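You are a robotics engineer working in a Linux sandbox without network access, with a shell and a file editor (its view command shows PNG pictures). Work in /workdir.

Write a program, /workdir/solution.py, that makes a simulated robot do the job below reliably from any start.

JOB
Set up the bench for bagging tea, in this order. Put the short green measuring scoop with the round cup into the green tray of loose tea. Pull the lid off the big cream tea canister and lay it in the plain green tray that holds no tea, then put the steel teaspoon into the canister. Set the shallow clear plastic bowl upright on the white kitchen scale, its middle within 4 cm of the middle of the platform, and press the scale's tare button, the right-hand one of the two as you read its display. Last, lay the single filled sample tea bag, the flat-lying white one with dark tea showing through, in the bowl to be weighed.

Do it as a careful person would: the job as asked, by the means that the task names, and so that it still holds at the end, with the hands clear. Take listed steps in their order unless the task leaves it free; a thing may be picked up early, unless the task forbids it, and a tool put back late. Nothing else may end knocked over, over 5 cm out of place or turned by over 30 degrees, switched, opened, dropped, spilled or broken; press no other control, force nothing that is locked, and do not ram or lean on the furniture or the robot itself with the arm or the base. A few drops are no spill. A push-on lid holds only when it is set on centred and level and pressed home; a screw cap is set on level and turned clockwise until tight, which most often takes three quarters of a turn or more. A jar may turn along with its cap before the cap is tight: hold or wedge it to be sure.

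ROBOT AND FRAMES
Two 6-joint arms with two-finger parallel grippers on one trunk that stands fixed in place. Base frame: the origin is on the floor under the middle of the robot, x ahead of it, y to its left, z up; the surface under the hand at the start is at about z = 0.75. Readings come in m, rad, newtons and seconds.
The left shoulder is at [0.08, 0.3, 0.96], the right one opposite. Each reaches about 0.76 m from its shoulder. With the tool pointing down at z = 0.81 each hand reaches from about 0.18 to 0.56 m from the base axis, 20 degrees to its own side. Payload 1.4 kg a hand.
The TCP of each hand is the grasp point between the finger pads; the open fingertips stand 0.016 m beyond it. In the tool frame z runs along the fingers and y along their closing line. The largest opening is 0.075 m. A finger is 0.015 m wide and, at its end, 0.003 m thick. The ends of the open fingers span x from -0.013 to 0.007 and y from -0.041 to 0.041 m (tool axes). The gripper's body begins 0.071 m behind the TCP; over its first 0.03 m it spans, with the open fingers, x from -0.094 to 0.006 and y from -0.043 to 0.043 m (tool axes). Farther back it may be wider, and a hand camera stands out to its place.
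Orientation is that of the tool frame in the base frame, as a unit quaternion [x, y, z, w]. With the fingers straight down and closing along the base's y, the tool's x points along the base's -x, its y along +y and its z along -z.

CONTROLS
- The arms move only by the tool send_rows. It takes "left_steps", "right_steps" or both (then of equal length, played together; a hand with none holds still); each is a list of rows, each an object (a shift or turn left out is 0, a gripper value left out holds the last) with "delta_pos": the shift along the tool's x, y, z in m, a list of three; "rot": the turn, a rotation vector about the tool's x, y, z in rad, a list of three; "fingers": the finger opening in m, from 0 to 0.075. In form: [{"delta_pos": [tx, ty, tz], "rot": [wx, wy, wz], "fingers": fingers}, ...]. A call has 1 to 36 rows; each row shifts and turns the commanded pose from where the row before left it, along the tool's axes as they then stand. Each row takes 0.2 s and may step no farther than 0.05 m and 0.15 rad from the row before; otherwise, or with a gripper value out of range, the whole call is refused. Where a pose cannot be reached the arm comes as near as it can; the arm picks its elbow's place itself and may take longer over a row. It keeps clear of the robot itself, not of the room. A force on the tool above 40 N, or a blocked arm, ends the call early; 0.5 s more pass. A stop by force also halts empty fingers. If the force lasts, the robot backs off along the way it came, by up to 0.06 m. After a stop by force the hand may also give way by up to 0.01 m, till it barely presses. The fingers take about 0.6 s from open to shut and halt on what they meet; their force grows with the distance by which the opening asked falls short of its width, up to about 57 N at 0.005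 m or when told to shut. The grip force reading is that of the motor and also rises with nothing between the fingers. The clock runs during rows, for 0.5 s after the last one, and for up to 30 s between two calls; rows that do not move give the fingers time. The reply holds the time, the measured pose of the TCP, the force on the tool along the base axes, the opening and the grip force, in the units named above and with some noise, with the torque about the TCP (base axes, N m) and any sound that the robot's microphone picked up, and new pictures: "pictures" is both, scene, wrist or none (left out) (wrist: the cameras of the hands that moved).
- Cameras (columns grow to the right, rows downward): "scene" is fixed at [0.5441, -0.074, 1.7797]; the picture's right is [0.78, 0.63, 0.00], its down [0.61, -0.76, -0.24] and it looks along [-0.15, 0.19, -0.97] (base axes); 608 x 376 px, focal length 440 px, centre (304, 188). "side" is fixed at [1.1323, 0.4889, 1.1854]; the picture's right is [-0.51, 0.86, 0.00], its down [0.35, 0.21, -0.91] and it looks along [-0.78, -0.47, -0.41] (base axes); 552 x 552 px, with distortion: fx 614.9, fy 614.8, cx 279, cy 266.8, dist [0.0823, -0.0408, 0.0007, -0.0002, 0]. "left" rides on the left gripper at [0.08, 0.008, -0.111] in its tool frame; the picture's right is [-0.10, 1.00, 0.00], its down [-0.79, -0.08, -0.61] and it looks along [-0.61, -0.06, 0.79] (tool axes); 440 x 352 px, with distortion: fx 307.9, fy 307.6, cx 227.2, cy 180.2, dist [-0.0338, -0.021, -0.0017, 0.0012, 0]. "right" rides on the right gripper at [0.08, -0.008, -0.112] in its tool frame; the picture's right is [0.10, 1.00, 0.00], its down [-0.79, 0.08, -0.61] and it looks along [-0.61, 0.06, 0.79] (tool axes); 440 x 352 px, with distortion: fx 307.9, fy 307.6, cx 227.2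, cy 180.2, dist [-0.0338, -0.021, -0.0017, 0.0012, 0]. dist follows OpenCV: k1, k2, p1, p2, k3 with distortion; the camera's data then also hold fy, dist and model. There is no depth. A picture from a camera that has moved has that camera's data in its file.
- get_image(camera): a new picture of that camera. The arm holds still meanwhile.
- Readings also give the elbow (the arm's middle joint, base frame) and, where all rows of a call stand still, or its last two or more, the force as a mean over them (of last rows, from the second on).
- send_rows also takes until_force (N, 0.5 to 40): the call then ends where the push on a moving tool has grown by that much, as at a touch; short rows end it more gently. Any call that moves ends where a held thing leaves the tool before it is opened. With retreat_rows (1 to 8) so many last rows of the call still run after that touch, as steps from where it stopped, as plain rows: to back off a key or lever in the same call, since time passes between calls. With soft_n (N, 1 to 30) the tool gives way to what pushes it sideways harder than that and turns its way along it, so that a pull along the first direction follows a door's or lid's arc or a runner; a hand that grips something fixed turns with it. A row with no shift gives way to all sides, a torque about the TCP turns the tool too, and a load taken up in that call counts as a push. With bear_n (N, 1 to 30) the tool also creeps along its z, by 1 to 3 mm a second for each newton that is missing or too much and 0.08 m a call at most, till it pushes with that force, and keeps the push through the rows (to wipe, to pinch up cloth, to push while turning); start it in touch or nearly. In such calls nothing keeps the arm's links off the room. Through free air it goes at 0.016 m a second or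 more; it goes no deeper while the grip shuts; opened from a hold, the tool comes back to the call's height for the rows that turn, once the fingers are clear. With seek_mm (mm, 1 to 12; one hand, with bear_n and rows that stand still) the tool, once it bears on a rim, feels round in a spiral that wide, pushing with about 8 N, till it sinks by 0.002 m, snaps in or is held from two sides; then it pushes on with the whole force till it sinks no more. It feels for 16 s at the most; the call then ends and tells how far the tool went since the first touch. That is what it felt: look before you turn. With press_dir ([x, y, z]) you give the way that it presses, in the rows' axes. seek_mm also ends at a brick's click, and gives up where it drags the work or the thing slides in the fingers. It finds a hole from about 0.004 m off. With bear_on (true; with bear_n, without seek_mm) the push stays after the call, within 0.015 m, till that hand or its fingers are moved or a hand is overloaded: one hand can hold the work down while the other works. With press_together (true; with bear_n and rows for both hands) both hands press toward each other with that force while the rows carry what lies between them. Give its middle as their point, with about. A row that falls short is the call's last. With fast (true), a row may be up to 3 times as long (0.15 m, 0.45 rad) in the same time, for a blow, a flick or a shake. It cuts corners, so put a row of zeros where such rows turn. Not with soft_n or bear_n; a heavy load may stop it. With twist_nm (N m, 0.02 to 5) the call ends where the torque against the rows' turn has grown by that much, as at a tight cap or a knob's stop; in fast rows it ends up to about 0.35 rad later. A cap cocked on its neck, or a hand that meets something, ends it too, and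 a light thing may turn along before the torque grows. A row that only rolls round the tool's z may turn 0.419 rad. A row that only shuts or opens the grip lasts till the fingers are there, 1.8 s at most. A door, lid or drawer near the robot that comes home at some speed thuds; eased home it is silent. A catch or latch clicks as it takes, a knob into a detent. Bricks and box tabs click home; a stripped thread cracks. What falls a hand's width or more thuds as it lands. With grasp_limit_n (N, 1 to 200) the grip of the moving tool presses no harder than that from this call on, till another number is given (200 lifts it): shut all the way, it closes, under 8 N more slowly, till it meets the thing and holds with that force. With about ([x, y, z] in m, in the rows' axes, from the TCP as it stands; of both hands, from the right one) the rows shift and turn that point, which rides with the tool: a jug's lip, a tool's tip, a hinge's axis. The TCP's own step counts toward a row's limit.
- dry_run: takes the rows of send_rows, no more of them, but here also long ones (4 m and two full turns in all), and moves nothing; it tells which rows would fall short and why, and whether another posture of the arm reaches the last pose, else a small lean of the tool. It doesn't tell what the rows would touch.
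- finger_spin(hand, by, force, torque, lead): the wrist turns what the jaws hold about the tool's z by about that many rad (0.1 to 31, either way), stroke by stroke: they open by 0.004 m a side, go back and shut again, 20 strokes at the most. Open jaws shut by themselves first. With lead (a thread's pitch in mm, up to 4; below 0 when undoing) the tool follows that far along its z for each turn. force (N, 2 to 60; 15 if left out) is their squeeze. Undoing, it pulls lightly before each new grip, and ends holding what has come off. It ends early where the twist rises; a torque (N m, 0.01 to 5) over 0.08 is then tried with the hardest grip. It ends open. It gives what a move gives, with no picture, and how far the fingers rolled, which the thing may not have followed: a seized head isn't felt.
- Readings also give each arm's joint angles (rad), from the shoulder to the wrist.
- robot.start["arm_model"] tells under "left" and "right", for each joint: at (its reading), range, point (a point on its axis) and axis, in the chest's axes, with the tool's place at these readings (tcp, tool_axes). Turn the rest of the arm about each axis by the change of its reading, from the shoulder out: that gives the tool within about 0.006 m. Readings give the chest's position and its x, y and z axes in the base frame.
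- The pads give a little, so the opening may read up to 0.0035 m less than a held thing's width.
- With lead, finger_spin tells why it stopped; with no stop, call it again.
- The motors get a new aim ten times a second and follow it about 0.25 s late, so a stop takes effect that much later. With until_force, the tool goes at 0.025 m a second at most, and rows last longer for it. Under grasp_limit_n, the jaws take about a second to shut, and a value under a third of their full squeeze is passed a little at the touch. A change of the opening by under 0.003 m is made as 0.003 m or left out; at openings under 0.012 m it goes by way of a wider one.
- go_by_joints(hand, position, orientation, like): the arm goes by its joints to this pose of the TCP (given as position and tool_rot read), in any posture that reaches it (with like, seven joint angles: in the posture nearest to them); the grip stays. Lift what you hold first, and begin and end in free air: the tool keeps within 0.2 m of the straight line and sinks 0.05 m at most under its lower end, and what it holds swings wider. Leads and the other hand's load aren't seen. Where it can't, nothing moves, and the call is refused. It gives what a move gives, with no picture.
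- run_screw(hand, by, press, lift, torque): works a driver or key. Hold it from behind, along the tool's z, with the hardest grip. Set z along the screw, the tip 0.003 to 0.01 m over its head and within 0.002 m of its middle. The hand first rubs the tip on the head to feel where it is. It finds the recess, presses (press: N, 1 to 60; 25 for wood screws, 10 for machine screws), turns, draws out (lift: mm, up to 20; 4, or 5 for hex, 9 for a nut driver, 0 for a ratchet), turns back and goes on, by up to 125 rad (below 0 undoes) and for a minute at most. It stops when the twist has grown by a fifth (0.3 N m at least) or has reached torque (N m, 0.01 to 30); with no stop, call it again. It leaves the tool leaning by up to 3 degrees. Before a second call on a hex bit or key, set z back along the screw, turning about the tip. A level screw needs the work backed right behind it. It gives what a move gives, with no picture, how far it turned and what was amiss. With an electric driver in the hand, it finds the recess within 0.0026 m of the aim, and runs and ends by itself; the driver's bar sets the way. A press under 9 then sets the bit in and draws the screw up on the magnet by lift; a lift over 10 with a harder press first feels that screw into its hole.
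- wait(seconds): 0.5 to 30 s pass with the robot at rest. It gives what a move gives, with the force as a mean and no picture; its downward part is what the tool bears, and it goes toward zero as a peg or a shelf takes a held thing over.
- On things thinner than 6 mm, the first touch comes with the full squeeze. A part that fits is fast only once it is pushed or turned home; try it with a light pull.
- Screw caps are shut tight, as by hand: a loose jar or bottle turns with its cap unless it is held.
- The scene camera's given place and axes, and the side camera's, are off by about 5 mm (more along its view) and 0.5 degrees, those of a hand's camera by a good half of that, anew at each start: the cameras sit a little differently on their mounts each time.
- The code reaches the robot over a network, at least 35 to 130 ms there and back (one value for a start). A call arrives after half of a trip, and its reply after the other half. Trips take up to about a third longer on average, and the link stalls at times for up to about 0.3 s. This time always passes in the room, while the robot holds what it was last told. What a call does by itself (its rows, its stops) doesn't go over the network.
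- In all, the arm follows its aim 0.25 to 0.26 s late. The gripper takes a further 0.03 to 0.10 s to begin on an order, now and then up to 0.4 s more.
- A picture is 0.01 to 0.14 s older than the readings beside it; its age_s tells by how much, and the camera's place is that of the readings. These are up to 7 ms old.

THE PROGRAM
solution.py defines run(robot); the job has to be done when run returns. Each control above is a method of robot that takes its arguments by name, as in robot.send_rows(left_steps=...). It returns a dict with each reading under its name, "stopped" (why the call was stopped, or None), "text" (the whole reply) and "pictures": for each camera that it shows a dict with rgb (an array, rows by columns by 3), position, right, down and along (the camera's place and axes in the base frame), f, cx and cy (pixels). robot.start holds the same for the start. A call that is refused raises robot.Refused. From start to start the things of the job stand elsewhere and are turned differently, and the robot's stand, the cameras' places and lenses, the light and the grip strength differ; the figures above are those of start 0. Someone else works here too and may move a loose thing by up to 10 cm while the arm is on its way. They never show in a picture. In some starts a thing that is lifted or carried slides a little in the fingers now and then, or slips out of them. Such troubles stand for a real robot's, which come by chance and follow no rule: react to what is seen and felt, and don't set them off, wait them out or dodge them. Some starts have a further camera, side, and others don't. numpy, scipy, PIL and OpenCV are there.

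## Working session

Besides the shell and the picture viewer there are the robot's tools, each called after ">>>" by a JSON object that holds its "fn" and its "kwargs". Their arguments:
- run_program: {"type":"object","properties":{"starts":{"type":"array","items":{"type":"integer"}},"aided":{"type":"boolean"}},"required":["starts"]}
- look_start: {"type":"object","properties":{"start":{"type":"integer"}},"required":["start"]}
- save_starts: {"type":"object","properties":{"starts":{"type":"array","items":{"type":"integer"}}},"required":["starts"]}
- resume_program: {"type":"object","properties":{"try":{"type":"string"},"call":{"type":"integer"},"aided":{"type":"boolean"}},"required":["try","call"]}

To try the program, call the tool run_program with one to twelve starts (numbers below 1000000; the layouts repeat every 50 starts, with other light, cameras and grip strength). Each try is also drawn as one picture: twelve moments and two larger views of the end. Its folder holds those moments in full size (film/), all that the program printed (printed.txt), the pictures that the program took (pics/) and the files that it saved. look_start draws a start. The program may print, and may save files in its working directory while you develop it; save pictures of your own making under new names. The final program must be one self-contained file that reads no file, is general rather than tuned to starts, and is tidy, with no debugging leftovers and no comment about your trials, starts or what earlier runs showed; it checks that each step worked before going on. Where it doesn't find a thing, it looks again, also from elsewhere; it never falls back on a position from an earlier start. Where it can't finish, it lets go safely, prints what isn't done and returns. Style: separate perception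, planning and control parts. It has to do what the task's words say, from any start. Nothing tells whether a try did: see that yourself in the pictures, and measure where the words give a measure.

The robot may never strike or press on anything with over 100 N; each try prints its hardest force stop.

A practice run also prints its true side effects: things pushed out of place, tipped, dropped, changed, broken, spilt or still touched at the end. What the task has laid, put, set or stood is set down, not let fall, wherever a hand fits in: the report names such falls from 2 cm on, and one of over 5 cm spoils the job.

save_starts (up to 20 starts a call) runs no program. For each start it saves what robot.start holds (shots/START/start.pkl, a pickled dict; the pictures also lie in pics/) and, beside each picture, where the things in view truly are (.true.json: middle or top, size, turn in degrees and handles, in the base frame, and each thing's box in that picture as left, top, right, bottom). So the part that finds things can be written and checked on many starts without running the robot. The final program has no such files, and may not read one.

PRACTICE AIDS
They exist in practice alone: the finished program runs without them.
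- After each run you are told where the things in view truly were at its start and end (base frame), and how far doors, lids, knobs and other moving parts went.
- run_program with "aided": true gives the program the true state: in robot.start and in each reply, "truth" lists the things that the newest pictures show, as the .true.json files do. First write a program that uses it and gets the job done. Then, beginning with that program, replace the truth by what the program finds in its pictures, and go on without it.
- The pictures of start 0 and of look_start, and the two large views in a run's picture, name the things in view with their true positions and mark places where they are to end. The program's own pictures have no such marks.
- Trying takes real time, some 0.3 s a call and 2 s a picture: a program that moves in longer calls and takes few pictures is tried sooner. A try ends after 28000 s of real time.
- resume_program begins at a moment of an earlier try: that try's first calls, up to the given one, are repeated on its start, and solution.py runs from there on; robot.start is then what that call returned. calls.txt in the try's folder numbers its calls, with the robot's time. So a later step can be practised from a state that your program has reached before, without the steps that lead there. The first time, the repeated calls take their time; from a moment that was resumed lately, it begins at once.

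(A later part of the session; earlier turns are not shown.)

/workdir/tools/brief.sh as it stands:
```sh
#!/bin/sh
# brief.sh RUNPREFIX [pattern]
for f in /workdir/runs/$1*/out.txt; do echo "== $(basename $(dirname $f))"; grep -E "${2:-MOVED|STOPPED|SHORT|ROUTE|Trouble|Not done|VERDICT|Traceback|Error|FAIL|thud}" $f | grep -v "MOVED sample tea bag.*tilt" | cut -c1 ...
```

>>> {"fn": "run_program", "kwargs": {"starts": [54,65,68,70,71,72,74,76,77,78,80,81], "aided": true}}

```text
start 54: the program ran to its end; ended at 296 s after 260 calls; force stops 0; side effects: none; picture: runs/026_start54/film.png
truly, at the start (base frame, m): measuring scoop middle [0.635, 0.178, 0.767], turned -123.0 degrees; tea tray middle [0.652, 0.02, 0.78], turned -88.0 degrees; stock canister middle [0.398, 0.175, 0.8], turned 24.0 degrees; spare tray top [0.641, 0.186, 0.754], turned -87.0 degrees; teaspoon middle [0.4, -0.15, 0.757], turned 0.0 degrees; weighing bowl middle [0.42, 0.0, 0.769], turned -90.0 degrees; scale platform top [0.579, -0.164, 0.782], turned -90.0 degrees; tare button middle [0.489, -0.151, 0.772], slid to -0.0 (shut 0.0, open 0.002); sample tea bag middle [0.39, -0.3, 0.757], turned -90.0 degrees; lid middle [0.398, 0.175, 0.858], turned 24.0 degrees; filled tea bag middle [0.553, 0.323, 0.825], turned -89.0 degrees; empty tea bag middle [0.517, -0.308, 0.754]; empty tea bag middle [0.527, -0.306, 0.758]; empty tea bag middle [0.526, -0.302, 0.756]; empty tea bag middle [0.526, -0.313, 0.755]; empty tea bag middle [0.534, -0.312, 0.756]
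truly, at the end (base frame, m): measuring scoop middle [0.569, 0.018, 0.781], turned -147.0 degrees; tea tray middle [0.649, 0.021, 0.78], turned -89.0 degrees; stock canister middle [0.398, 0.175, 0.8], turned 24.0 degrees; spare tray top [0.642, 0.186, 0.754], turned -87.0 degrees; teaspoon middle [0.387, 0.149, 0.815], turned 59.0 degrees; weighing bowl middle [0.597, -0.153, 0.801], turned -158.0 degrees; scale platform top [0.579, -0.164, 0.782], turned -90.0 degrees; tare button middle [0.489, -0.151, 0.772], slid to -0.0 (shut 0.0, open 0.002); sample tea bag middle [0.602, -0.154, 0.794]; empty tea bag middle [0.517, -0.308, 0.754]; empty tea bag middle [0.527, -0.306, 0.758]; empty tea bag middle [0.526, -0.313, 0.755]; empty tea bag middle [0.526, -0.302, 0.756]; empty tea bag middle [0.534, -0.312, 0.756]; empty tea bag middle [0.537, -0.316, 0.757]; power button middle [0.495, -0.131, 0.772], slid to -0.0 (shut 0.0, open 0.002)
truly, parts that move: tare button slides from 0 (shut) to 2 (open) mm: -0 at the start, -0 to 1.5 on the way, -0 at the end; power button slides from 0 (shut) to 2 (open) mm: -0 at the start, -0 to -0 on the way, -0 at the end
The bench is set up.

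start 65: the program ran to its end; ended at 301 s after 255 calls; force stops 0; side effects: none; picture: runs/026_start65/film.png
truly, at the start (base frame, m): measuring scoop middle [0.635, 0.178, 0.767], turned -123.0 degrees; tea tray middle [0.652, 0.02, 0.78], turned -88.0 degrees; stock canister middle [0.398, 0.175, 0.8], turned 97.0 degrees; spare tray top [0.641, 0.186, 0.754], turned -87.0 degrees; teaspoon middle [0.374, -0.162, 0.757], turned -113.0 degrees; weighing bowl middle [0.42, 0.0, 0.769], turned -90.0 degrees; scale platform top [0.579, -0.164, 0.782], turned -90.0 degrees; tare button middle [0.489, -0.151, 0.772], slid to -0.0 (shut 0.0, open 0.002); sample tea bag middle [0.39, -0.3, 0.757], turned -90.0 degrees; lid middle [0.398, 0.175, 0.858], turned 97.0 degrees; filled tea bag middle [0.553, 0.323, 0.825], turned -89.0 degrees; empty tea bag middle [0.517, -0.308, 0.754]; empty tea bag middle [0.527, -0.306, 0.758]; empty tea bag middle [0.526, -0.302, 0.756]; empty tea bag middle [0.537, -0.316, 0.757]; filled tea bag middle [0.573, 0.324, 0.825], turned -90.0 degrees
truly, at the end (base frame, m): measuring scoop middle [0.582, 0.021, 0.783], turned -172.0 degrees; tea tray middle [0.652, 0.02, 0.78], turned -89.0 degrees; stock canister middle [0.397, 0.175, 0.8], turned 97.0 degrees; spare tray top [0.641, 0.186, 0.754], turned -87.0 degrees; teaspoon middle [0.418, 0.179, 0.812], turned -177.0 degrees; weighing bowl middle [0.581, -0.154, 0.801], turned -156.0 degrees; scale platform top [0.579, -0.164, 0.782], turned -90.0 degrees; tare button middle [0.489, -0.151, 0.772], slid to -0.0 (shut 0.0, open 0.002); sample tea bag middle [0.586, -0.147, 0.795]; empty tea bag middle [0.527, -0.306, 0.758]; empty tea bag middle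 [0.526, -0.302, 0.756]; empty tea bag middle [0.537, -0.316, 0.757]; power button middle [0.495, -0.131, 0.772], slid to -0.0 (shut 0.0, open 0.002); filled tea bag middle [0.567, 0.474, 0.826], turned -89.0 degrees; pink basket middle [0.597, -0.312, 0.786], turned -91.0 degrees; filled tea bag middle [0.56, 0.4, 0.825], turned -89.0 degrees
truly, parts that move: tare button slides from 0 (shut) to 2 (open) mm: -0 at the start, -0 to 1.5 on the way, -0 at the end; power button slides from 0 (shut) to 2 (open) mm: -0 at the start, -0 to -0 on the way, -0 at the end
The bench is set up.

start 68: the program ran to its end; ended at 294 s after 251 calls; force stops 0; side effects: none; picture: runs/026_start68/film.png
truly, at the start (base frame, m): measuring scoop middle [0.585, 0.178, 0.767], turned -123.0 degrees; tea tray middle [0.602, 0.02, 0.78], turned -88.0 degrees; stock canister middle [0.37, 0.17, 0.8], turned -90.0 degrees; spare tray top [0.591, 0.186, 0.754], turned -87.0 degrees; teaspoon middle [0.328, -0.174, 0.757], turned -118.0 degrees; weighing bowl middle [0.37, 0.0, 0.769], turned -90.0 degrees; scale platform top [0.529, -0.164, 0.782], turned -90.0 degrees; tare button middle [0.439, -0.151, 0.772], slid to -0.0 (shut 0.0, open 0.002); sample tea bag middle [0.34, -0.3, 0.757], turned -90.0 degrees; lid middle [0.37, 0.17, 0.858], turned -90.0 degrees; filled tea bag middle [0.503, 0.323, 0.825], turned -89.0 degrees; empty tea bag middle [0.467, -0.308, 0.754]; empty tea bag middle [0.477, -0.306, 0.758]; empty tea bag middle [0.476, -0.302, 0.756]; filled tea bag middle [0.523, 0.324, 0.825], turned -90.0 degrees; empty tea bag middle [0.484, -0.312, 0.756]
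truly, at the end (base frame, m): measuring scoop middle [0.534, 0.017, 0.781], turned -162.0 degrees; tea tray middle [0.602, 0.02, 0.78], turned -89.0 degrees; stock canister middle [0.37, 0.17, 0.8], turned -90.0 degrees; spare tray top [0.591, 0.186, 0.754], turned -87.0 degrees; teaspoon middle [0.388, 0.172, 0.811], turned -179.0 degrees; weighing bowl middle [0.536, -0.149, 0.801], turned -169.0 degrees; scale platform top [0.529, -0.164, 0.782], turned -90.0 degrees; tare button middle [0.439, -0.151, 0.772], slid to -0.0 (shut 0.0, open 0.002); sample tea bag middle [0.54, -0.148, 0.794]; empty tea bag middle [0.467, -0.308, 0.752]; empty tea bag middle [0.477, -0.306, 0.758]; empty tea bag middle [0.476, -0.302, 0.756]; empty tea bag middle [0.484, -0.312, 0.756]; empty tea bag middle [0.487, -0.316, 0.757]; filled tea bag middle [0.517, 0.474, 0.826], turned -89.0 degrees; power button middle [0.445, -0.131, 0.772], slid to -0.0 (shut 0.0, open 0.002)
truly, parts that move: tare button slides from 0 (shut) to 2 (open) mm: -0 at the start, -0 to 1.5 on the way, -0 at the end; power button slides from 0 (shut) to 2 (open) mm: -0 at the start, -0 to -0 on the way, -0 at the end
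The bench is set up.

start 70: the program ran to its end; ended at 315 s after 270 calls; force stops 0; side effects: none; picture: runs/026_start70/film.png
truly, at the start (base frame, m): measuring scoop middle [0.685, 0.178, 0.767], turned -123.0 degrees; tea tray middle [0.702, 0.02, 0.78], turned -88.0 degrees; stock canister middle [0.456, 0.166, 0.8], turned -78.0 degrees; spare tray top [0.691, 0.186, 0.754], turned -87.0 degrees; teaspoon middle [0.424, -0.18, 0.757], turned -103.0 degrees; weighing bowl middle [0.47, 0.0, 0.769], turned -90.0 degrees; scale platform top [0.629, -0.164, 0.782], turned -90.0 degrees; sample tea bag middle [0.44, -0.3, 0.757], turned -90.0 degrees; lid middle [0.456, 0.166, 0.858], turned -78.0 degrees; empty tea bag middle [0.567, -0.308, 0.754]; empty tea bag middle [0.576, -0.302, 0.756]; empty tea bag middle [0.577, -0.306, 0.758]; filled tea bag middle [0.603, 0.323, 0.825], turned -89.0 degrees; empty tea bag middle [0.587, -0.316, 0.757]; filled tea bag middle [0.623, 0.324, 0.825], turned -90.0 degrees; power button middle [0.545, -0.131, 0.772], slid to -0.0 (shut 0.0, open 0.002)
truly, at the end (base frame, m): measuring scoop middle [0.632, 0.018, 0.791], turned -167.0 degrees; tea tray middle [0.702, 0.02, 0.78], turned -89.0 degrees; stock canister middle [0.456, 0.166, 0.8], turned -78.0 degrees; spare tray top [0.691, 0.186, 0.754], turned -87.0 degrees; teaspoon middle [0.489, 0.164, 0.816], turned -175.0 degrees; weighing bowl middle [0.647, -0.147, 0.801], turned -103.0 degrees; scale platform top [0.629, -0.164, 0.782], turned -90.0 degrees; tare button middle [0.539, -0.151, 0.772], slid to -0.0 (shut 0.0, open 0.002); sample tea bag middle [0.652, -0.15, 0.794]; empty tea bag middle [0.567, -0.308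, 0.753]; empty tea bag middle [0.577, -0.306, 0.758]; empty tea bag middle [0.576, -0.302, 0.756]; empty tea bag middle [0.587, -0.316, 0.757]; power button middle [0.545, -0.131, 0.772], slid to -0.0 (shut 0.0, open 0.002); pink basket middle [0.647, -0.312, 0.786], turned -91.0 degrees; filled tea bag middle [0.617, 0.474, 0.826], turned -89.0 degrees
truly, parts that move: power button slides from 0 (shut) to 2 (open) mm: -0 at the start, -0 to -0 on the way, -0 at the end; tare button slides from 0 (shut) to 2 (open) mm: -0 at the start, -0 to 1.5 on the way, -0 at the end
Trouble: the left hand finds no way to take the scoop.
The bench is set up.

start 71: the program ran to its end; ended at 303 s after 262 calls; force stops 0; side effects: none; picture: runs/026_start71/film.png
truly, at the start (base frame, m): measuring scoop middle [0.685, 0.278, 0.767], turned -123.0 degrees; tea tray middle [0.702, 0.12, 0.78], turned -88.0 degrees; stock canister middle [0.451, 0.268, 0.8], turned 22.0 degrees; spare tray top [0.691, 0.286, 0.754], turned -87.0 degrees; teaspoon middle [0.45, -0.05, 0.757], turned 0.0 degrees; weighing bowl middle [0.47, 0.1, 0.769], turned -90.0 degrees; scale platform top [0.629, -0.064, 0.782], turned -90.0 degrees; tare button middle [0.539, -0.051, 0.772], slid to -0.0 (shut 0.0, open 0.002); sample tea bag middle [0.44, -0.2, 0.757], turned -90.0 degrees; lid middle [0.451, 0.268, 0.858], turned 22.0 degrees; empty tea bag middle [0.567, -0.208, 0.754]; empty tea bag middle [0.577, -0.206, 0.758]; empty tea bag middle [0.576, -0.202, 0.756]; empty tea bag middle [0.584, -0.212, 0.756]; empty tea bag middle [0.587, -0.216, 0.757]; filled tea bag middle [0.603, 0.423, 0.825], turned -89.0 degrees
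truly, at the end (base frame, m): measuring scoop middle [0.633, 0.121, 0.784], turned -171.0 degrees; tea tray middle [0.702, 0.12, 0.78], turned -89.0 degrees; stock canister middle [0.45, 0.268, 0.8], turned 22.0 degrees; spare tray top [0.691, 0.286, 0.754], turned -87.0 degrees; teaspoon middle [0.456, 0.288, 0.812], turned -101.0 degrees; weighing bowl middle [0.639, -0.047, 0.801], turned -105.0 degrees; scale platform top [0.629, -0.064, 0.782], turned -90.0 degrees; tare button middle [0.539, -0.051, 0.772], slid to -0.0 (shut 0.0, open 0.002); sample tea bag middle [0.642, -0.046, 0.794]; empty tea bag middle [0.567, -0.209, 0.75]; empty tea bag middle [0.577, -0.206, 0.758]; empty tea bag middle [0.576, -0.202, 0.756]; empty tea bag middle [0.584, -0.212, 0.756]; empty tea bag middle [0.587, -0.216, 0.757]; filled tea bag middle [0.61, 0.5, 0.825], turned -89.0 degrees; filled tea bag middle [0.603, 0.423, 0.825], turned -89.0 degrees
truly, parts that move: tare button slides from 0 (shut) to 2 (open) mm: -0 at the start, -0 to 1.5 on the way, -0 at the end; power button slides from 0 (shut) to 2 (open) mm: -0 at the start, -0 to -0 on the way, -0 at the end
The bench is set up.

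start 72: the program ran to its end; ended at 291 s after 248 calls; force stops 0; side effects: none; picture: runs/026_start72/film.png
truly, at the start (base frame, m): measuring scoop middle [0.585, 0.178, 0.767], turned -123.0 degrees; tea tray middle [0.602, 0.02, 0.78], turned -88.0 degrees; stock canister middle [0.358, 0.18, 0.8], turned -168.0 degrees; spare tray top [0.591, 0.186, 0.754], turned -87.0 degrees; teaspoon middle [0.35, -0.15, 0.757], turned 0.0 degrees; weighing bowl middle [0.37, 0.0, 0.769], turned -90.0 degrees; scale platform top [0.529, -0.164, 0.782], turned -90.0 degrees; tare button middle [0.439, -0.151, 0.772], slid to -0.0 (shut 0.0, open 0.002); sample tea bag middle [0.34, -0.3, 0.757], turned -90.0 degrees; lid middle [0.358, 0.18, 0.858], turned -168.0 degrees; filled tea bag middle [0.503, 0.323, 0.825], turned -89.0 degrees; empty tea bag middle [0.467, -0.308, 0.754]; empty tea bag middle [0.477, -0.306, 0.758]; empty tea bag middle [0.476, -0.302, 0.756]; filled tea bag middle [0.523, 0.324, 0.825], turned -90.0 degrees; empty tea bag middle [0.484, -0.312, 0.756]
truly, at the end (base frame, m): measuring scoop middle [0.534, 0.021, 0.78], turned -169.0 degrees; tea tray middle [0.602, 0.02, 0.78], turned -89.0 degrees; stock canister middle [0.358, 0.18, 0.8], turned -168.0 degrees; spare tray top [0.592, 0.185, 0.754], turned -87.0 degrees; teaspoon middle [0.373, 0.182, 0.809], turned 179.0 degrees; weighing bowl middle [0.542, -0.152, 0.801], turned -109.0 degrees; scale platform top [0.529, -0.164, 0.782], turned -90.0 degrees; tare button middle [0.439, -0.151, 0.772], slid to -0.0 (shut 0.0, open 0.002); sample tea bag middle [0.546, -0.152, 0.794]; empty tea bag middle [0.467, -0.308, 0.754]; empty tea bag middle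 [0.477, -0.306, 0.758]; empty tea bag middle [0.476, -0.302, 0.756]; empty tea bag middle [0.487, -0.316, 0.757]; filled tea bag middle [0.517, 0.474, 0.826], turned -89.0 degrees; power button middle [0.445, -0.131, 0.772], slid to -0.0 (shut 0.0, open 0.002); filled tea bag middle [0.51, 0.4, 0.825], turned -89.0 degrees
truly, parts that move: tare button slides from 0 (shut) to 2 (open) mm: -0 at the start, -0 to 1.5 on the way, -0 at the end; power button slides from 0 (shut) to 2 (open) mm: -0 at the start, -0 to -0 on the way, -0 at the end
The bench is set up.

start 74: the program ran to its end; ended at 296 s after 265 calls; force stops 0; side effects: none; picture: runs/026_start74/film.png
truly, at the start (base frame, m): measuring scoop middle [0.635, 0.228, 0.767], turned -123.0 degrees; tea tray middle [0.652, 0.07, 0.78], turned -88.0 degrees; stock canister middle [0.42, 0.22, 0.8], turned -90.0 degrees; spare tray top [0.641, 0.236, 0.754], turned -87.0 degrees; teaspoon middle [0.382, -0.126, 0.757], turned -87.0 degrees; weighing bowl middle [0.42, 0.05, 0.769], turned -90.0 degrees; scale platform top [0.579, -0.114, 0.782], turned -90.0 degrees; tare button middle [0.489, -0.101, 0.772], slid to -0.0 (shut 0.0, open 0.002); sample tea bag middle [0.39, -0.25, 0.757], turned -90.0 degrees; lid middle [0.42, 0.22, 0.858], turned -90.0 degrees; empty tea bag middle [0.517, -0.258, 0.754]; empty tea bag middle [0.526, -0.263, 0.755]; empty tea bag middle [0.527, -0.256, 0.758]; filled tea bag middle [0.553, 0.373, 0.825], turned -89.0 degrees; empty tea bag middle [0.526, -0.252, 0.756]; empty tea bag middle [0.534, -0.262, 0.756]
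truly, at the end (base frame, m): measuring scoop middle [0.583, 0.067, 0.778], turned -165.0 degrees; tea tray middle [0.652, 0.07, 0.78], turned -88.0 degrees; stock canister middle [0.42, 0.22, 0.8], turned -90.0 degrees; spare tray top [0.64, 0.236, 0.754], turned -87.0 degrees; teaspoon middle [0.44, 0.225, 0.812], turned -149.0 degrees; weighing bowl middle [0.589, -0.1, 0.801], turned -105.0 degrees; scale platform top [0.579, -0.114, 0.782], turned -90.0 degrees; tare button middle [0.489, -0.101, 0.772], slid to -0.0 (shut 0.0, open 0.002); sample tea bag middle [0.594, -0.1, 0.794]; empty tea bag middle [0.517, -0.258, 0.752]; empty tea bag middle [0.526, -0.263, 0.755]; empty tea bag middle [0.527, -0.256, 0.758]; empty tea bag middle [0.526, -0.252, 0.756]; empty tea bag middle [0.534, -0.262, 0.756]; empty tea bag middle [0.537, -0.266, 0.757]; filled tea bag middle [0.56, 0.45, 0.825], turned -89.0 degrees
truly, parts that move: tare button slides from 0 (shut) to 2 (open) mm: -0 at the start, -0 to 1.5 on the way, -0 at the end; power button slides from 0 (shut) to 2 (open) mm: -0 at the start, -0 to -0 on the way, -0 at the end
The bench is set up.

start 76: the program ran to its end; ended at 293 s after 256 calls; force stops 0; side effects: none; picture: runs/026_start76/film.png
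truly, at the start (base frame, m): measuring scoop middle [0.635, 0.178, 0.767], turned -123.0 degrees; tea tray middle [0.652, 0.02, 0.78], turned -88.0 degrees; stock canister middle [0.392, 0.168, 0.8], turned 95.0 degrees; spare tray top [0.641, 0.186, 0.754], turned -87.0 degrees; teaspoon middle [0.396, -0.171, 0.757], turned -97.0 degrees; weighing bowl middle [0.42, 0.0, 0.769], turned -90.0 degrees; scale platform top [0.579, -0.164, 0.782], turned -90.0 degrees; tare button middle [0.489, -0.151, 0.772], slid to -0.0 (shut 0.0, open 0.002); sample tea bag middle [0.39, -0.3, 0.757], turned -90.0 degrees; lid middle [0.392, 0.168, 0.858], turned 95.0 degrees; empty tea bag middle [0.517, -0.308, 0.754]; filled tea bag middle [0.553, 0.323, 0.825], turned -89.0 degrees; empty tea bag middle [0.527, -0.306, 0.758]; empty tea bag middle [0.526, -0.302, 0.756]; empty tea bag middle [0.537, -0.316, 0.757]; filled tea bag middle [0.573, 0.324, 0.825], turned -90.0 degrees
truly, at the end (base frame, m): measuring scoop middle [0.585, 0.022, 0.781], turned -156.0 degrees; tea tray middle [0.652, 0.02, 0.78], turned -89.0 degrees; stock canister middle [0.392, 0.168, 0.8], turned 95.0 degrees; spare tray top [0.641, 0.186, 0.754], turned -87.0 degrees; teaspoon middle [0.419, 0.166, 0.814], turned -169.0 degrees; weighing bowl middle [0.591, -0.142, 0.801], turned -169.0 degrees; scale platform top [0.579, -0.164, 0.782], turned -90.0 degrees; tare button middle [0.489, -0.151, 0.772], slid to -0.0 (shut 0.0, open 0.002); sample tea bag middle [0.595, -0.145, 0.794]; empty tea bag middle [0.517, -0.309, 0.75]; empty tea bag middle [0.527, -0.306, 0.758]; empty tea bag middle [0.526, -0.302, 0.756]; empty tea bag middle [0.537, -0.316, 0.757]; power button middle [0.495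, -0.131, 0.772], slid to -0.0 (shut 0.0, open 0.002); pink basket middle [0.597, -0.312, 0.786], turned -91.0 degrees; filled tea bag middle [0.567, 0.474, 0.826], turned -89.0 degrees
truly, parts that move: tare button slides from 0 (shut) to 2 (open) mm: -0 at the start, -0 to 1.5 on the way, -0 at the end; power button slides from 0 (shut) to 2 (open) mm: -0 at the start, -0 to -0 on the way, -0 at the end
The bench is set up.

start 77: the program ran to its end; ended at 310 s after 258 calls; force stops 0; side effects: none; picture: runs/026_start77/film.png
truly, at the start (base frame, m): measuring scoop middle [0.635, 0.228, 0.767], turned -123.0 degrees; tea tray middle [0.652, 0.07, 0.78], turned -88.0 degrees; stock canister middle [0.399, 0.211, 0.8], turned -98.0 degrees; spare tray top [0.641, 0.236, 0.754], turned -87.0 degrees; teaspoon middle [0.4, -0.1, 0.757], turned 0.0 degrees; weighing bowl middle [0.42, 0.05, 0.769], turned -90.0 degrees; scale platform top [0.579, -0.114, 0.782], turned -90.0 degrees; tare button middle [0.489, -0.101, 0.772], slid to -0.0 (shut 0.0, open 0.002); sample tea bag middle [0.39, -0.25, 0.757], turned -90.0 degrees; lid middle [0.399, 0.211, 0.858], turned -98.0 degrees; empty tea bag middle [0.517, -0.258, 0.754]; empty tea bag middle [0.527, -0.256, 0.758]; empty tea bag middle [0.526, -0.252, 0.756]; filled tea bag middle [0.553, 0.373, 0.825], turned -89.0 degrees; empty tea bag middle [0.537, -0.266, 0.757]; filled tea bag middle [0.573, 0.374, 0.825], turned -90.0 degrees
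truly, at the end (base frame, m): measuring scoop middle [0.583, 0.071, 0.782], turned -168.0 degrees; tea tray middle [0.652, 0.07, 0.78], turned -89.0 degrees; stock canister middle [0.398, 0.211, 0.8], turned -98.0 degrees; spare tray top [0.641, 0.236, 0.754], turned -87.0 degrees; teaspoon middle [0.395, 0.183, 0.816], turned 75.0 degrees; weighing bowl middle [0.587, -0.091, 0.801], turned -109.0 degrees; scale platform top [0.579, -0.114, 0.782], turned -90.0 degrees; tare button middle [0.489, -0.101, 0.772], slid to -0.0 (shut 0.0, open 0.002); sample tea bag middle [0.59, -0.094, 0.794]; empty tea bag middle [0.517, -0.258, 0.754]; empty tea bag middle [0.527, -0.256, 0.758]; empty tea bag middle [0.526, -0.252, 0.756]; empty tea bag middle [0.537, -0.266, 0.757]; filled tea bag middle [0.56, 0.45, 0.825], turned -89.0 degrees; filled tea bag middle [0.567, 0.524, 0.826], turned -89.0 degrees; filled tea bag middle [0.553, 0.373, 0.825], turned -89.0 degrees
truly, parts that move: tare button slides from 0 (shut) to 2 (open) mm: -0 at the start, -0 to 1.5 on the way, -0 at the end; power button slides from 0 (shut) to 2 (open) mm: -0 at the start, -0 to -0 on the way, -0 at the end
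The bench is set up.

start 78: the program ran to its end; ended at 290 s after 252 calls; force stops 0; side effects: none; picture: runs/026_start78/film.png
truly, at the start (base frame, m): measuring scoop middle [0.635, 0.228, 0.767], turned -123.0 degrees; tea tray middle [0.652, 0.07, 0.78], turned -88.0 degrees; stock canister middle [0.4, 0.229, 0.8], turned 74.0 degrees; spare tray top [0.641, 0.236, 0.754], turned -87.0 degrees; teaspoon middle [0.376, -0.114, 0.757], turned -81.0 degrees; weighing bowl middle [0.42, 0.05, 0.769], turned -90.0 degrees; scale platform top [0.579, -0.114, 0.782], turned -90.0 degrees; tare button middle [0.489, -0.101, 0.772], slid to -0.0 (shut 0.0, open 0.002); sample tea bag middle [0.39, -0.25, 0.757], turned -90.0 degrees; lid middle [0.4, 0.229, 0.858], turned 74.0 degrees; empty tea bag middle [0.517, -0.258, 0.754]; empty tea bag middle [0.526, -0.263, 0.755]; empty tea bag middle [0.527, -0.256, 0.758]; empty tea bag middle [0.526, -0.252, 0.756]; filled tea bag middle [0.553, 0.373, 0.825], turned -89.0 degrees; empty tea bag middle [0.534, -0.262, 0.756]
truly, at the end (base frame, m): measuring scoop middle [0.582, 0.068, 0.784], turned -165.0 degrees; tea tray middle [0.652, 0.07, 0.78], turned -89.0 degrees; stock canister middle [0.399, 0.229, 0.8], turned 74.0 degrees; spare tray top [0.641, 0.235, 0.754], turned -87.0 degrees; teaspoon middle [0.423, 0.235, 0.814], turned -163.0 degrees; weighing bowl middle [0.586, -0.101, 0.801], turned -109.0 degrees; scale platform top [0.579, -0.114, 0.782], turned -90.0 degrees; tare button middle [0.489, -0.101, 0.772], slid to -0.0 (shut 0.0, open 0.002); sample tea bag middle [0.59, -0.104, 0.794]; empty tea bag middle [0.517, -0.259, 0.75]; empty tea bag middle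 [0.526, -0.263, 0.755]; empty tea bag middle [0.527, -0.257, 0.758]; empty tea bag middle [0.526, -0.252, 0.756]; empty tea bag middle [0.534, -0.263, 0.756]; empty tea bag middle [0.537, -0.266, 0.757]; filled tea bag middle [0.56, 0.45, 0.825], turned -89.0 degrees
truly, parts that move: tare button slides from 0 (shut) to 2 (open) mm: -0 at the start, -0 to 1.5 on the way, -0 at the end; power button slides from 0 (shut) to 2 (open) mm: -0 at the start, -0 to -0 on the way, -0 at the end
The bench is set up.

start 80: the program ran to its end; ended at 292 s after 253 calls; force stops 0; side effects: none; picture: runs/026_start80/film.png
truly, at the start (base frame, m): measuring scoop middle [0.585, 0.278, 0.767], turned -123.0 degrees; tea tray middle [0.602, 0.12, 0.78], turned -88.0 degrees; stock canister middle [0.355, 0.259, 0.8], turned 3.0 degrees; spare tray top [0.591, 0.286, 0.754], turned -87.0 degrees; teaspoon middle [0.35, -0.05, 0.757], turned 0.0 degrees; weighing bowl middle [0.37, 0.1, 0.769], turned -90.0 degrees; scale platform top [0.529, -0.064, 0.782], turned -90.0 degrees; tare button middle [0.439, -0.051, 0.772], slid to -0.0 (shut 0.0, open 0.002); sample tea bag middle [0.34, -0.2, 0.757], turned -90.0 degrees; lid middle [0.355, 0.259, 0.858], turned 3.0 degrees; empty tea bag middle [0.467, -0.208, 0.754]; empty tea bag middle [0.477, -0.206, 0.758]; empty tea bag middle [0.487, -0.216, 0.757]; empty tea bag middle [0.484, -0.212, 0.756]; empty tea bag middle [0.476, -0.202, 0.756]; filled tea bag middle [0.503, 0.423, 0.825], turned -89.0 degrees
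truly, at the end (base frame, m): measuring scoop middle [0.526, 0.119, 0.782], turned -160.0 degrees; tea tray middle [0.601, 0.12, 0.78], turned -89.0 degrees; stock canister middle [0.353, 0.258, 0.8], turned 4.0 degrees; spare tray top [0.591, 0.285, 0.754], turned -87.0 degrees; teaspoon middle [0.362, 0.239, 0.813], turned 97.0 degrees; weighing bowl middle [0.539, -0.054, 0.801], turned -176.0 degrees; scale platform top [0.529, -0.064, 0.782], turned -90.0 degrees; tare button middle [0.439, -0.051, 0.772], slid to -0.0 (shut 0.0, open 0.002); sample tea bag middle [0.545, -0.055, 0.794]; filled tea bag middle [0.503, 0.423, 0.825], turned -89.0 degrees; filled tea bag middle [0.51, 0.5, 0.825], turned -89.0 degrees; empty tea bag middle [0.467, -0.208, 0.752]; empty tea bag middle [0.477, -0.206, 0.758]; empty tea bag middle [0.476, -0.202, 0.756]; empty tea bag middle [0.487, -0.216, 0.757]; filled tea bag middle [0.523, 0.424, 0.825], turned -90.0 degrees
truly, parts that move: tare button slides from 0 (shut) to 2 (open) mm: -0 at the start, -0 to 1.5 on the way, -0 at the end; power button slides from 0 (shut) to 2 (open) mm: -0 at the start, -0 to -0 on the way, -0 at the end
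The bench is set up.

start 81: the program ran to its end; ended at 315 s after 269 calls; force stops 0; side effects: none; picture: runs/026_start81/film.png
truly, at the start (base frame, m): measuring scoop middle [0.635, 0.278, 0.767], turned -123.0 degrees; tea tray middle [0.652, 0.12, 0.78], turned -88.0 degrees; stock canister middle [0.401, 0.258, 0.8], turned -177.0 degrees; spare tray top [0.641, 0.286, 0.754], turned -87.0 degrees; teaspoon middle [0.387, -0.075, 0.757], turned 102.0 degrees; weighing bowl middle [0.42, 0.1, 0.769], turned -90.0 degrees; scale platform top [0.579, -0.064, 0.782], turned -90.0 degrees; tare button middle [0.489, -0.051, 0.772], slid to -0.0 (shut 0.0, open 0.002); sample tea bag middle [0.39, -0.2, 0.757], turned -90.0 degrees; lid middle [0.401, 0.258, 0.858], turned -177.0 degrees; empty tea bag middle [0.517, -0.208, 0.754]; empty tea bag middle [0.527, -0.206, 0.758]; empty tea bag middle [0.526, -0.202, 0.756]; empty tea bag middle [0.537, -0.216, 0.757]; pink basket middle [0.597, -0.212, 0.786], turned -91.0 degrees; empty tea bag middle [0.616, -0.215, 0.797]
truly, at the end (base frame, m): measuring scoop middle [0.587, 0.114, 0.782], turned -171.0 degrees; tea tray middle [0.652, 0.12, 0.78], turned -89.0 degrees; stock canister middle [0.401, 0.257, 0.8], turned -177.0 degrees; spare tray top [0.641, 0.284, 0.754], turned -87.0 degrees; teaspoon middle [0.416, 0.272, 0.812], turned -152.0 degrees; weighing bowl middle [0.591, -0.054, 0.801], turned -118.0 degrees; scale platform top [0.579, -0.064, 0.782], turned -90.0 degrees; tare button middle [0.489, -0.051, 0.772], slid to -0.0 (shut 0.0, open 0.002); sample tea bag middle [0.594, -0.05, 0.794]; empty tea bag middle [0.519, -0.208, 0.754]; empty tea bag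 middle [0.528, -0.207, 0.758]; empty tea bag middle [0.527, -0.202, 0.756]; empty tea bag middle [0.538, -0.216, 0.757]; filled tea bag middle [0.56, 0.5, 0.825], turned -89.0 degrees; filled tea bag middle [0.553, 0.423, 0.825], turned -89.0 degrees; filled tea bag middle [0.567, 0.574, 0.826], turned -89.0 degrees
truly, parts that move: tare button slides from 0 (shut) to 2 (open) mm: -0 at the start, -0 to 1.5 on the way, -0 at the end; power button slides from 0 (shut) to 2 (open) mm: -0 at the start, -0 to -0 on the way, -0 at the end
The bench is set up.
```

```bash
cd /workdir && ls && wc -l src/*.py && tools/brief.sh 026 2>&1 | head -150
```

```text
__pycache__
build.sh
dev
pics
runs
shots
solution.py
src
start0
tools
view
  156 src/10_head.py
  513 src/20_vision.py
  231 src/30_kin.py
  209 src/35_plan.py
  161 src/40_control.py
  186 src/45_bench.py
  323 src/50_job.py
 1779 total
== 026_start54
[260|296s] VERDICT ok bowl 21 scoop tilt 13 bag 5 shifts {}
== 026_start65
[242|284s] MOVED weighing bowl [ 584 -147  801] -> [ 582 -155  801] tilt 0 hands [219 501 995] [ 560 -139  806]
[255|301s] VERDICT ok bowl 10 scoop tilt 6 bag 9 shifts {}
== 026_start68
[251|294s] VERDICT ok bowl 17 scoop tilt 9 bag 4 shifts {}
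== 026_start70
[10|18s] PRINT Trouble: the left hand finds no way to take the scoop.
[237|278s] STOPPED stopped in row 3 (right hand): the held thing left the tool; the commanded pose is now the measured one
[270|314s] VERDICT ok bowl 25 scoop tilt 7 bag 6 shifts {}
== 026_start71
[262|302s] VERDICT ok bowl 20 scoop tilt 9 bag 3 shifts {}
== 026_start72
[221|262s] STOPPED stopped in row 4 (right hand): the held thing left the tool; the commanded pose is now the measured one
[248|291s] VERDICT ok bowl 18 scoop tilt 9 bag 4 shifts {}
== 026_start74
[11|19s] MOVED measuring scoop [635 228 767] -> [603 232 767] tilt 0 hands [617 237 836] [ 259 -340 1001]
[12|21s] MOVED measuring scoop [603 232 767] -> [576 235 767] tilt 0 hands [616 236 830] [ 259 -340 1001]
[13|22s]    conf#4 l scoop q0.42 FAIL [633 236 752] yaw-123 err [50 -8 -2] 1 tw [ 0.1 -0.   0.1]
[265|296s] VERDICT ok bowl 17 scoop tilt 5 bag 5 shifts {}
== 026_start76
[242|275s] MOVED weighing bowl [ 594 -151  801] -> [ 592 -142  801] tilt 0 hands [ 219  499 1000] [ 574 -152  810]
[256|293s] VERDICT ok bowl 25 scoop tilt 8 bag 5 shifts {}
== 026_start77
[229|276s] STOPPED stopped in row 3 (right hand): the held thing left the tool; the commanded pose is now the measured one
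[244|290s] MOVED weighing bowl [ 590 -102  801] -> [587 -90 801] tilt 0 hands [221 501 999] [ 566 -101  806]
[258|310s] VERDICT ok bowl 24 scoop tilt 9 bag 4 shifts {}
== 026_start78
[252|290s] VERDICT ok bowl 15 scoop tilt 6 bag 5 shifts {}
== 026_start80
[148|179s] MOVED teaspoon [363 229 823] -> [362 234 818] tilt 56 hands [218 499 999] [463 -14 878]
[174|206s] MOVED teaspoon [362 234 818] -> [362 238 813] tilt 55 hands [218 500 999] [ 416 -128  934]
[253|292s] VERDICT ok bowl 14 scoop tilt 5 bag 6 shifts {}
== 026_start81
[11|19s] MOVED measuring scoop [635 278 767] -> [627 279 767] tilt 0 hands [615 286 835] [ 260 -337 1000]
[12|20s] MOVED measuring scoop [627 279 767] -> [576 286 767] tilt 0 hands [618 292 831] [ 260 -337 1000]
[14|23s]    conf#4 l scoop q0.23 FAIL [644 285 755] yaw-123 err [ 61 -10   1] 3 tw [ 0.   0.1 -0.1]
[269|314s] VERDICT ok bowl 16 scoop tilt 10 bag 5 shifts {}
```

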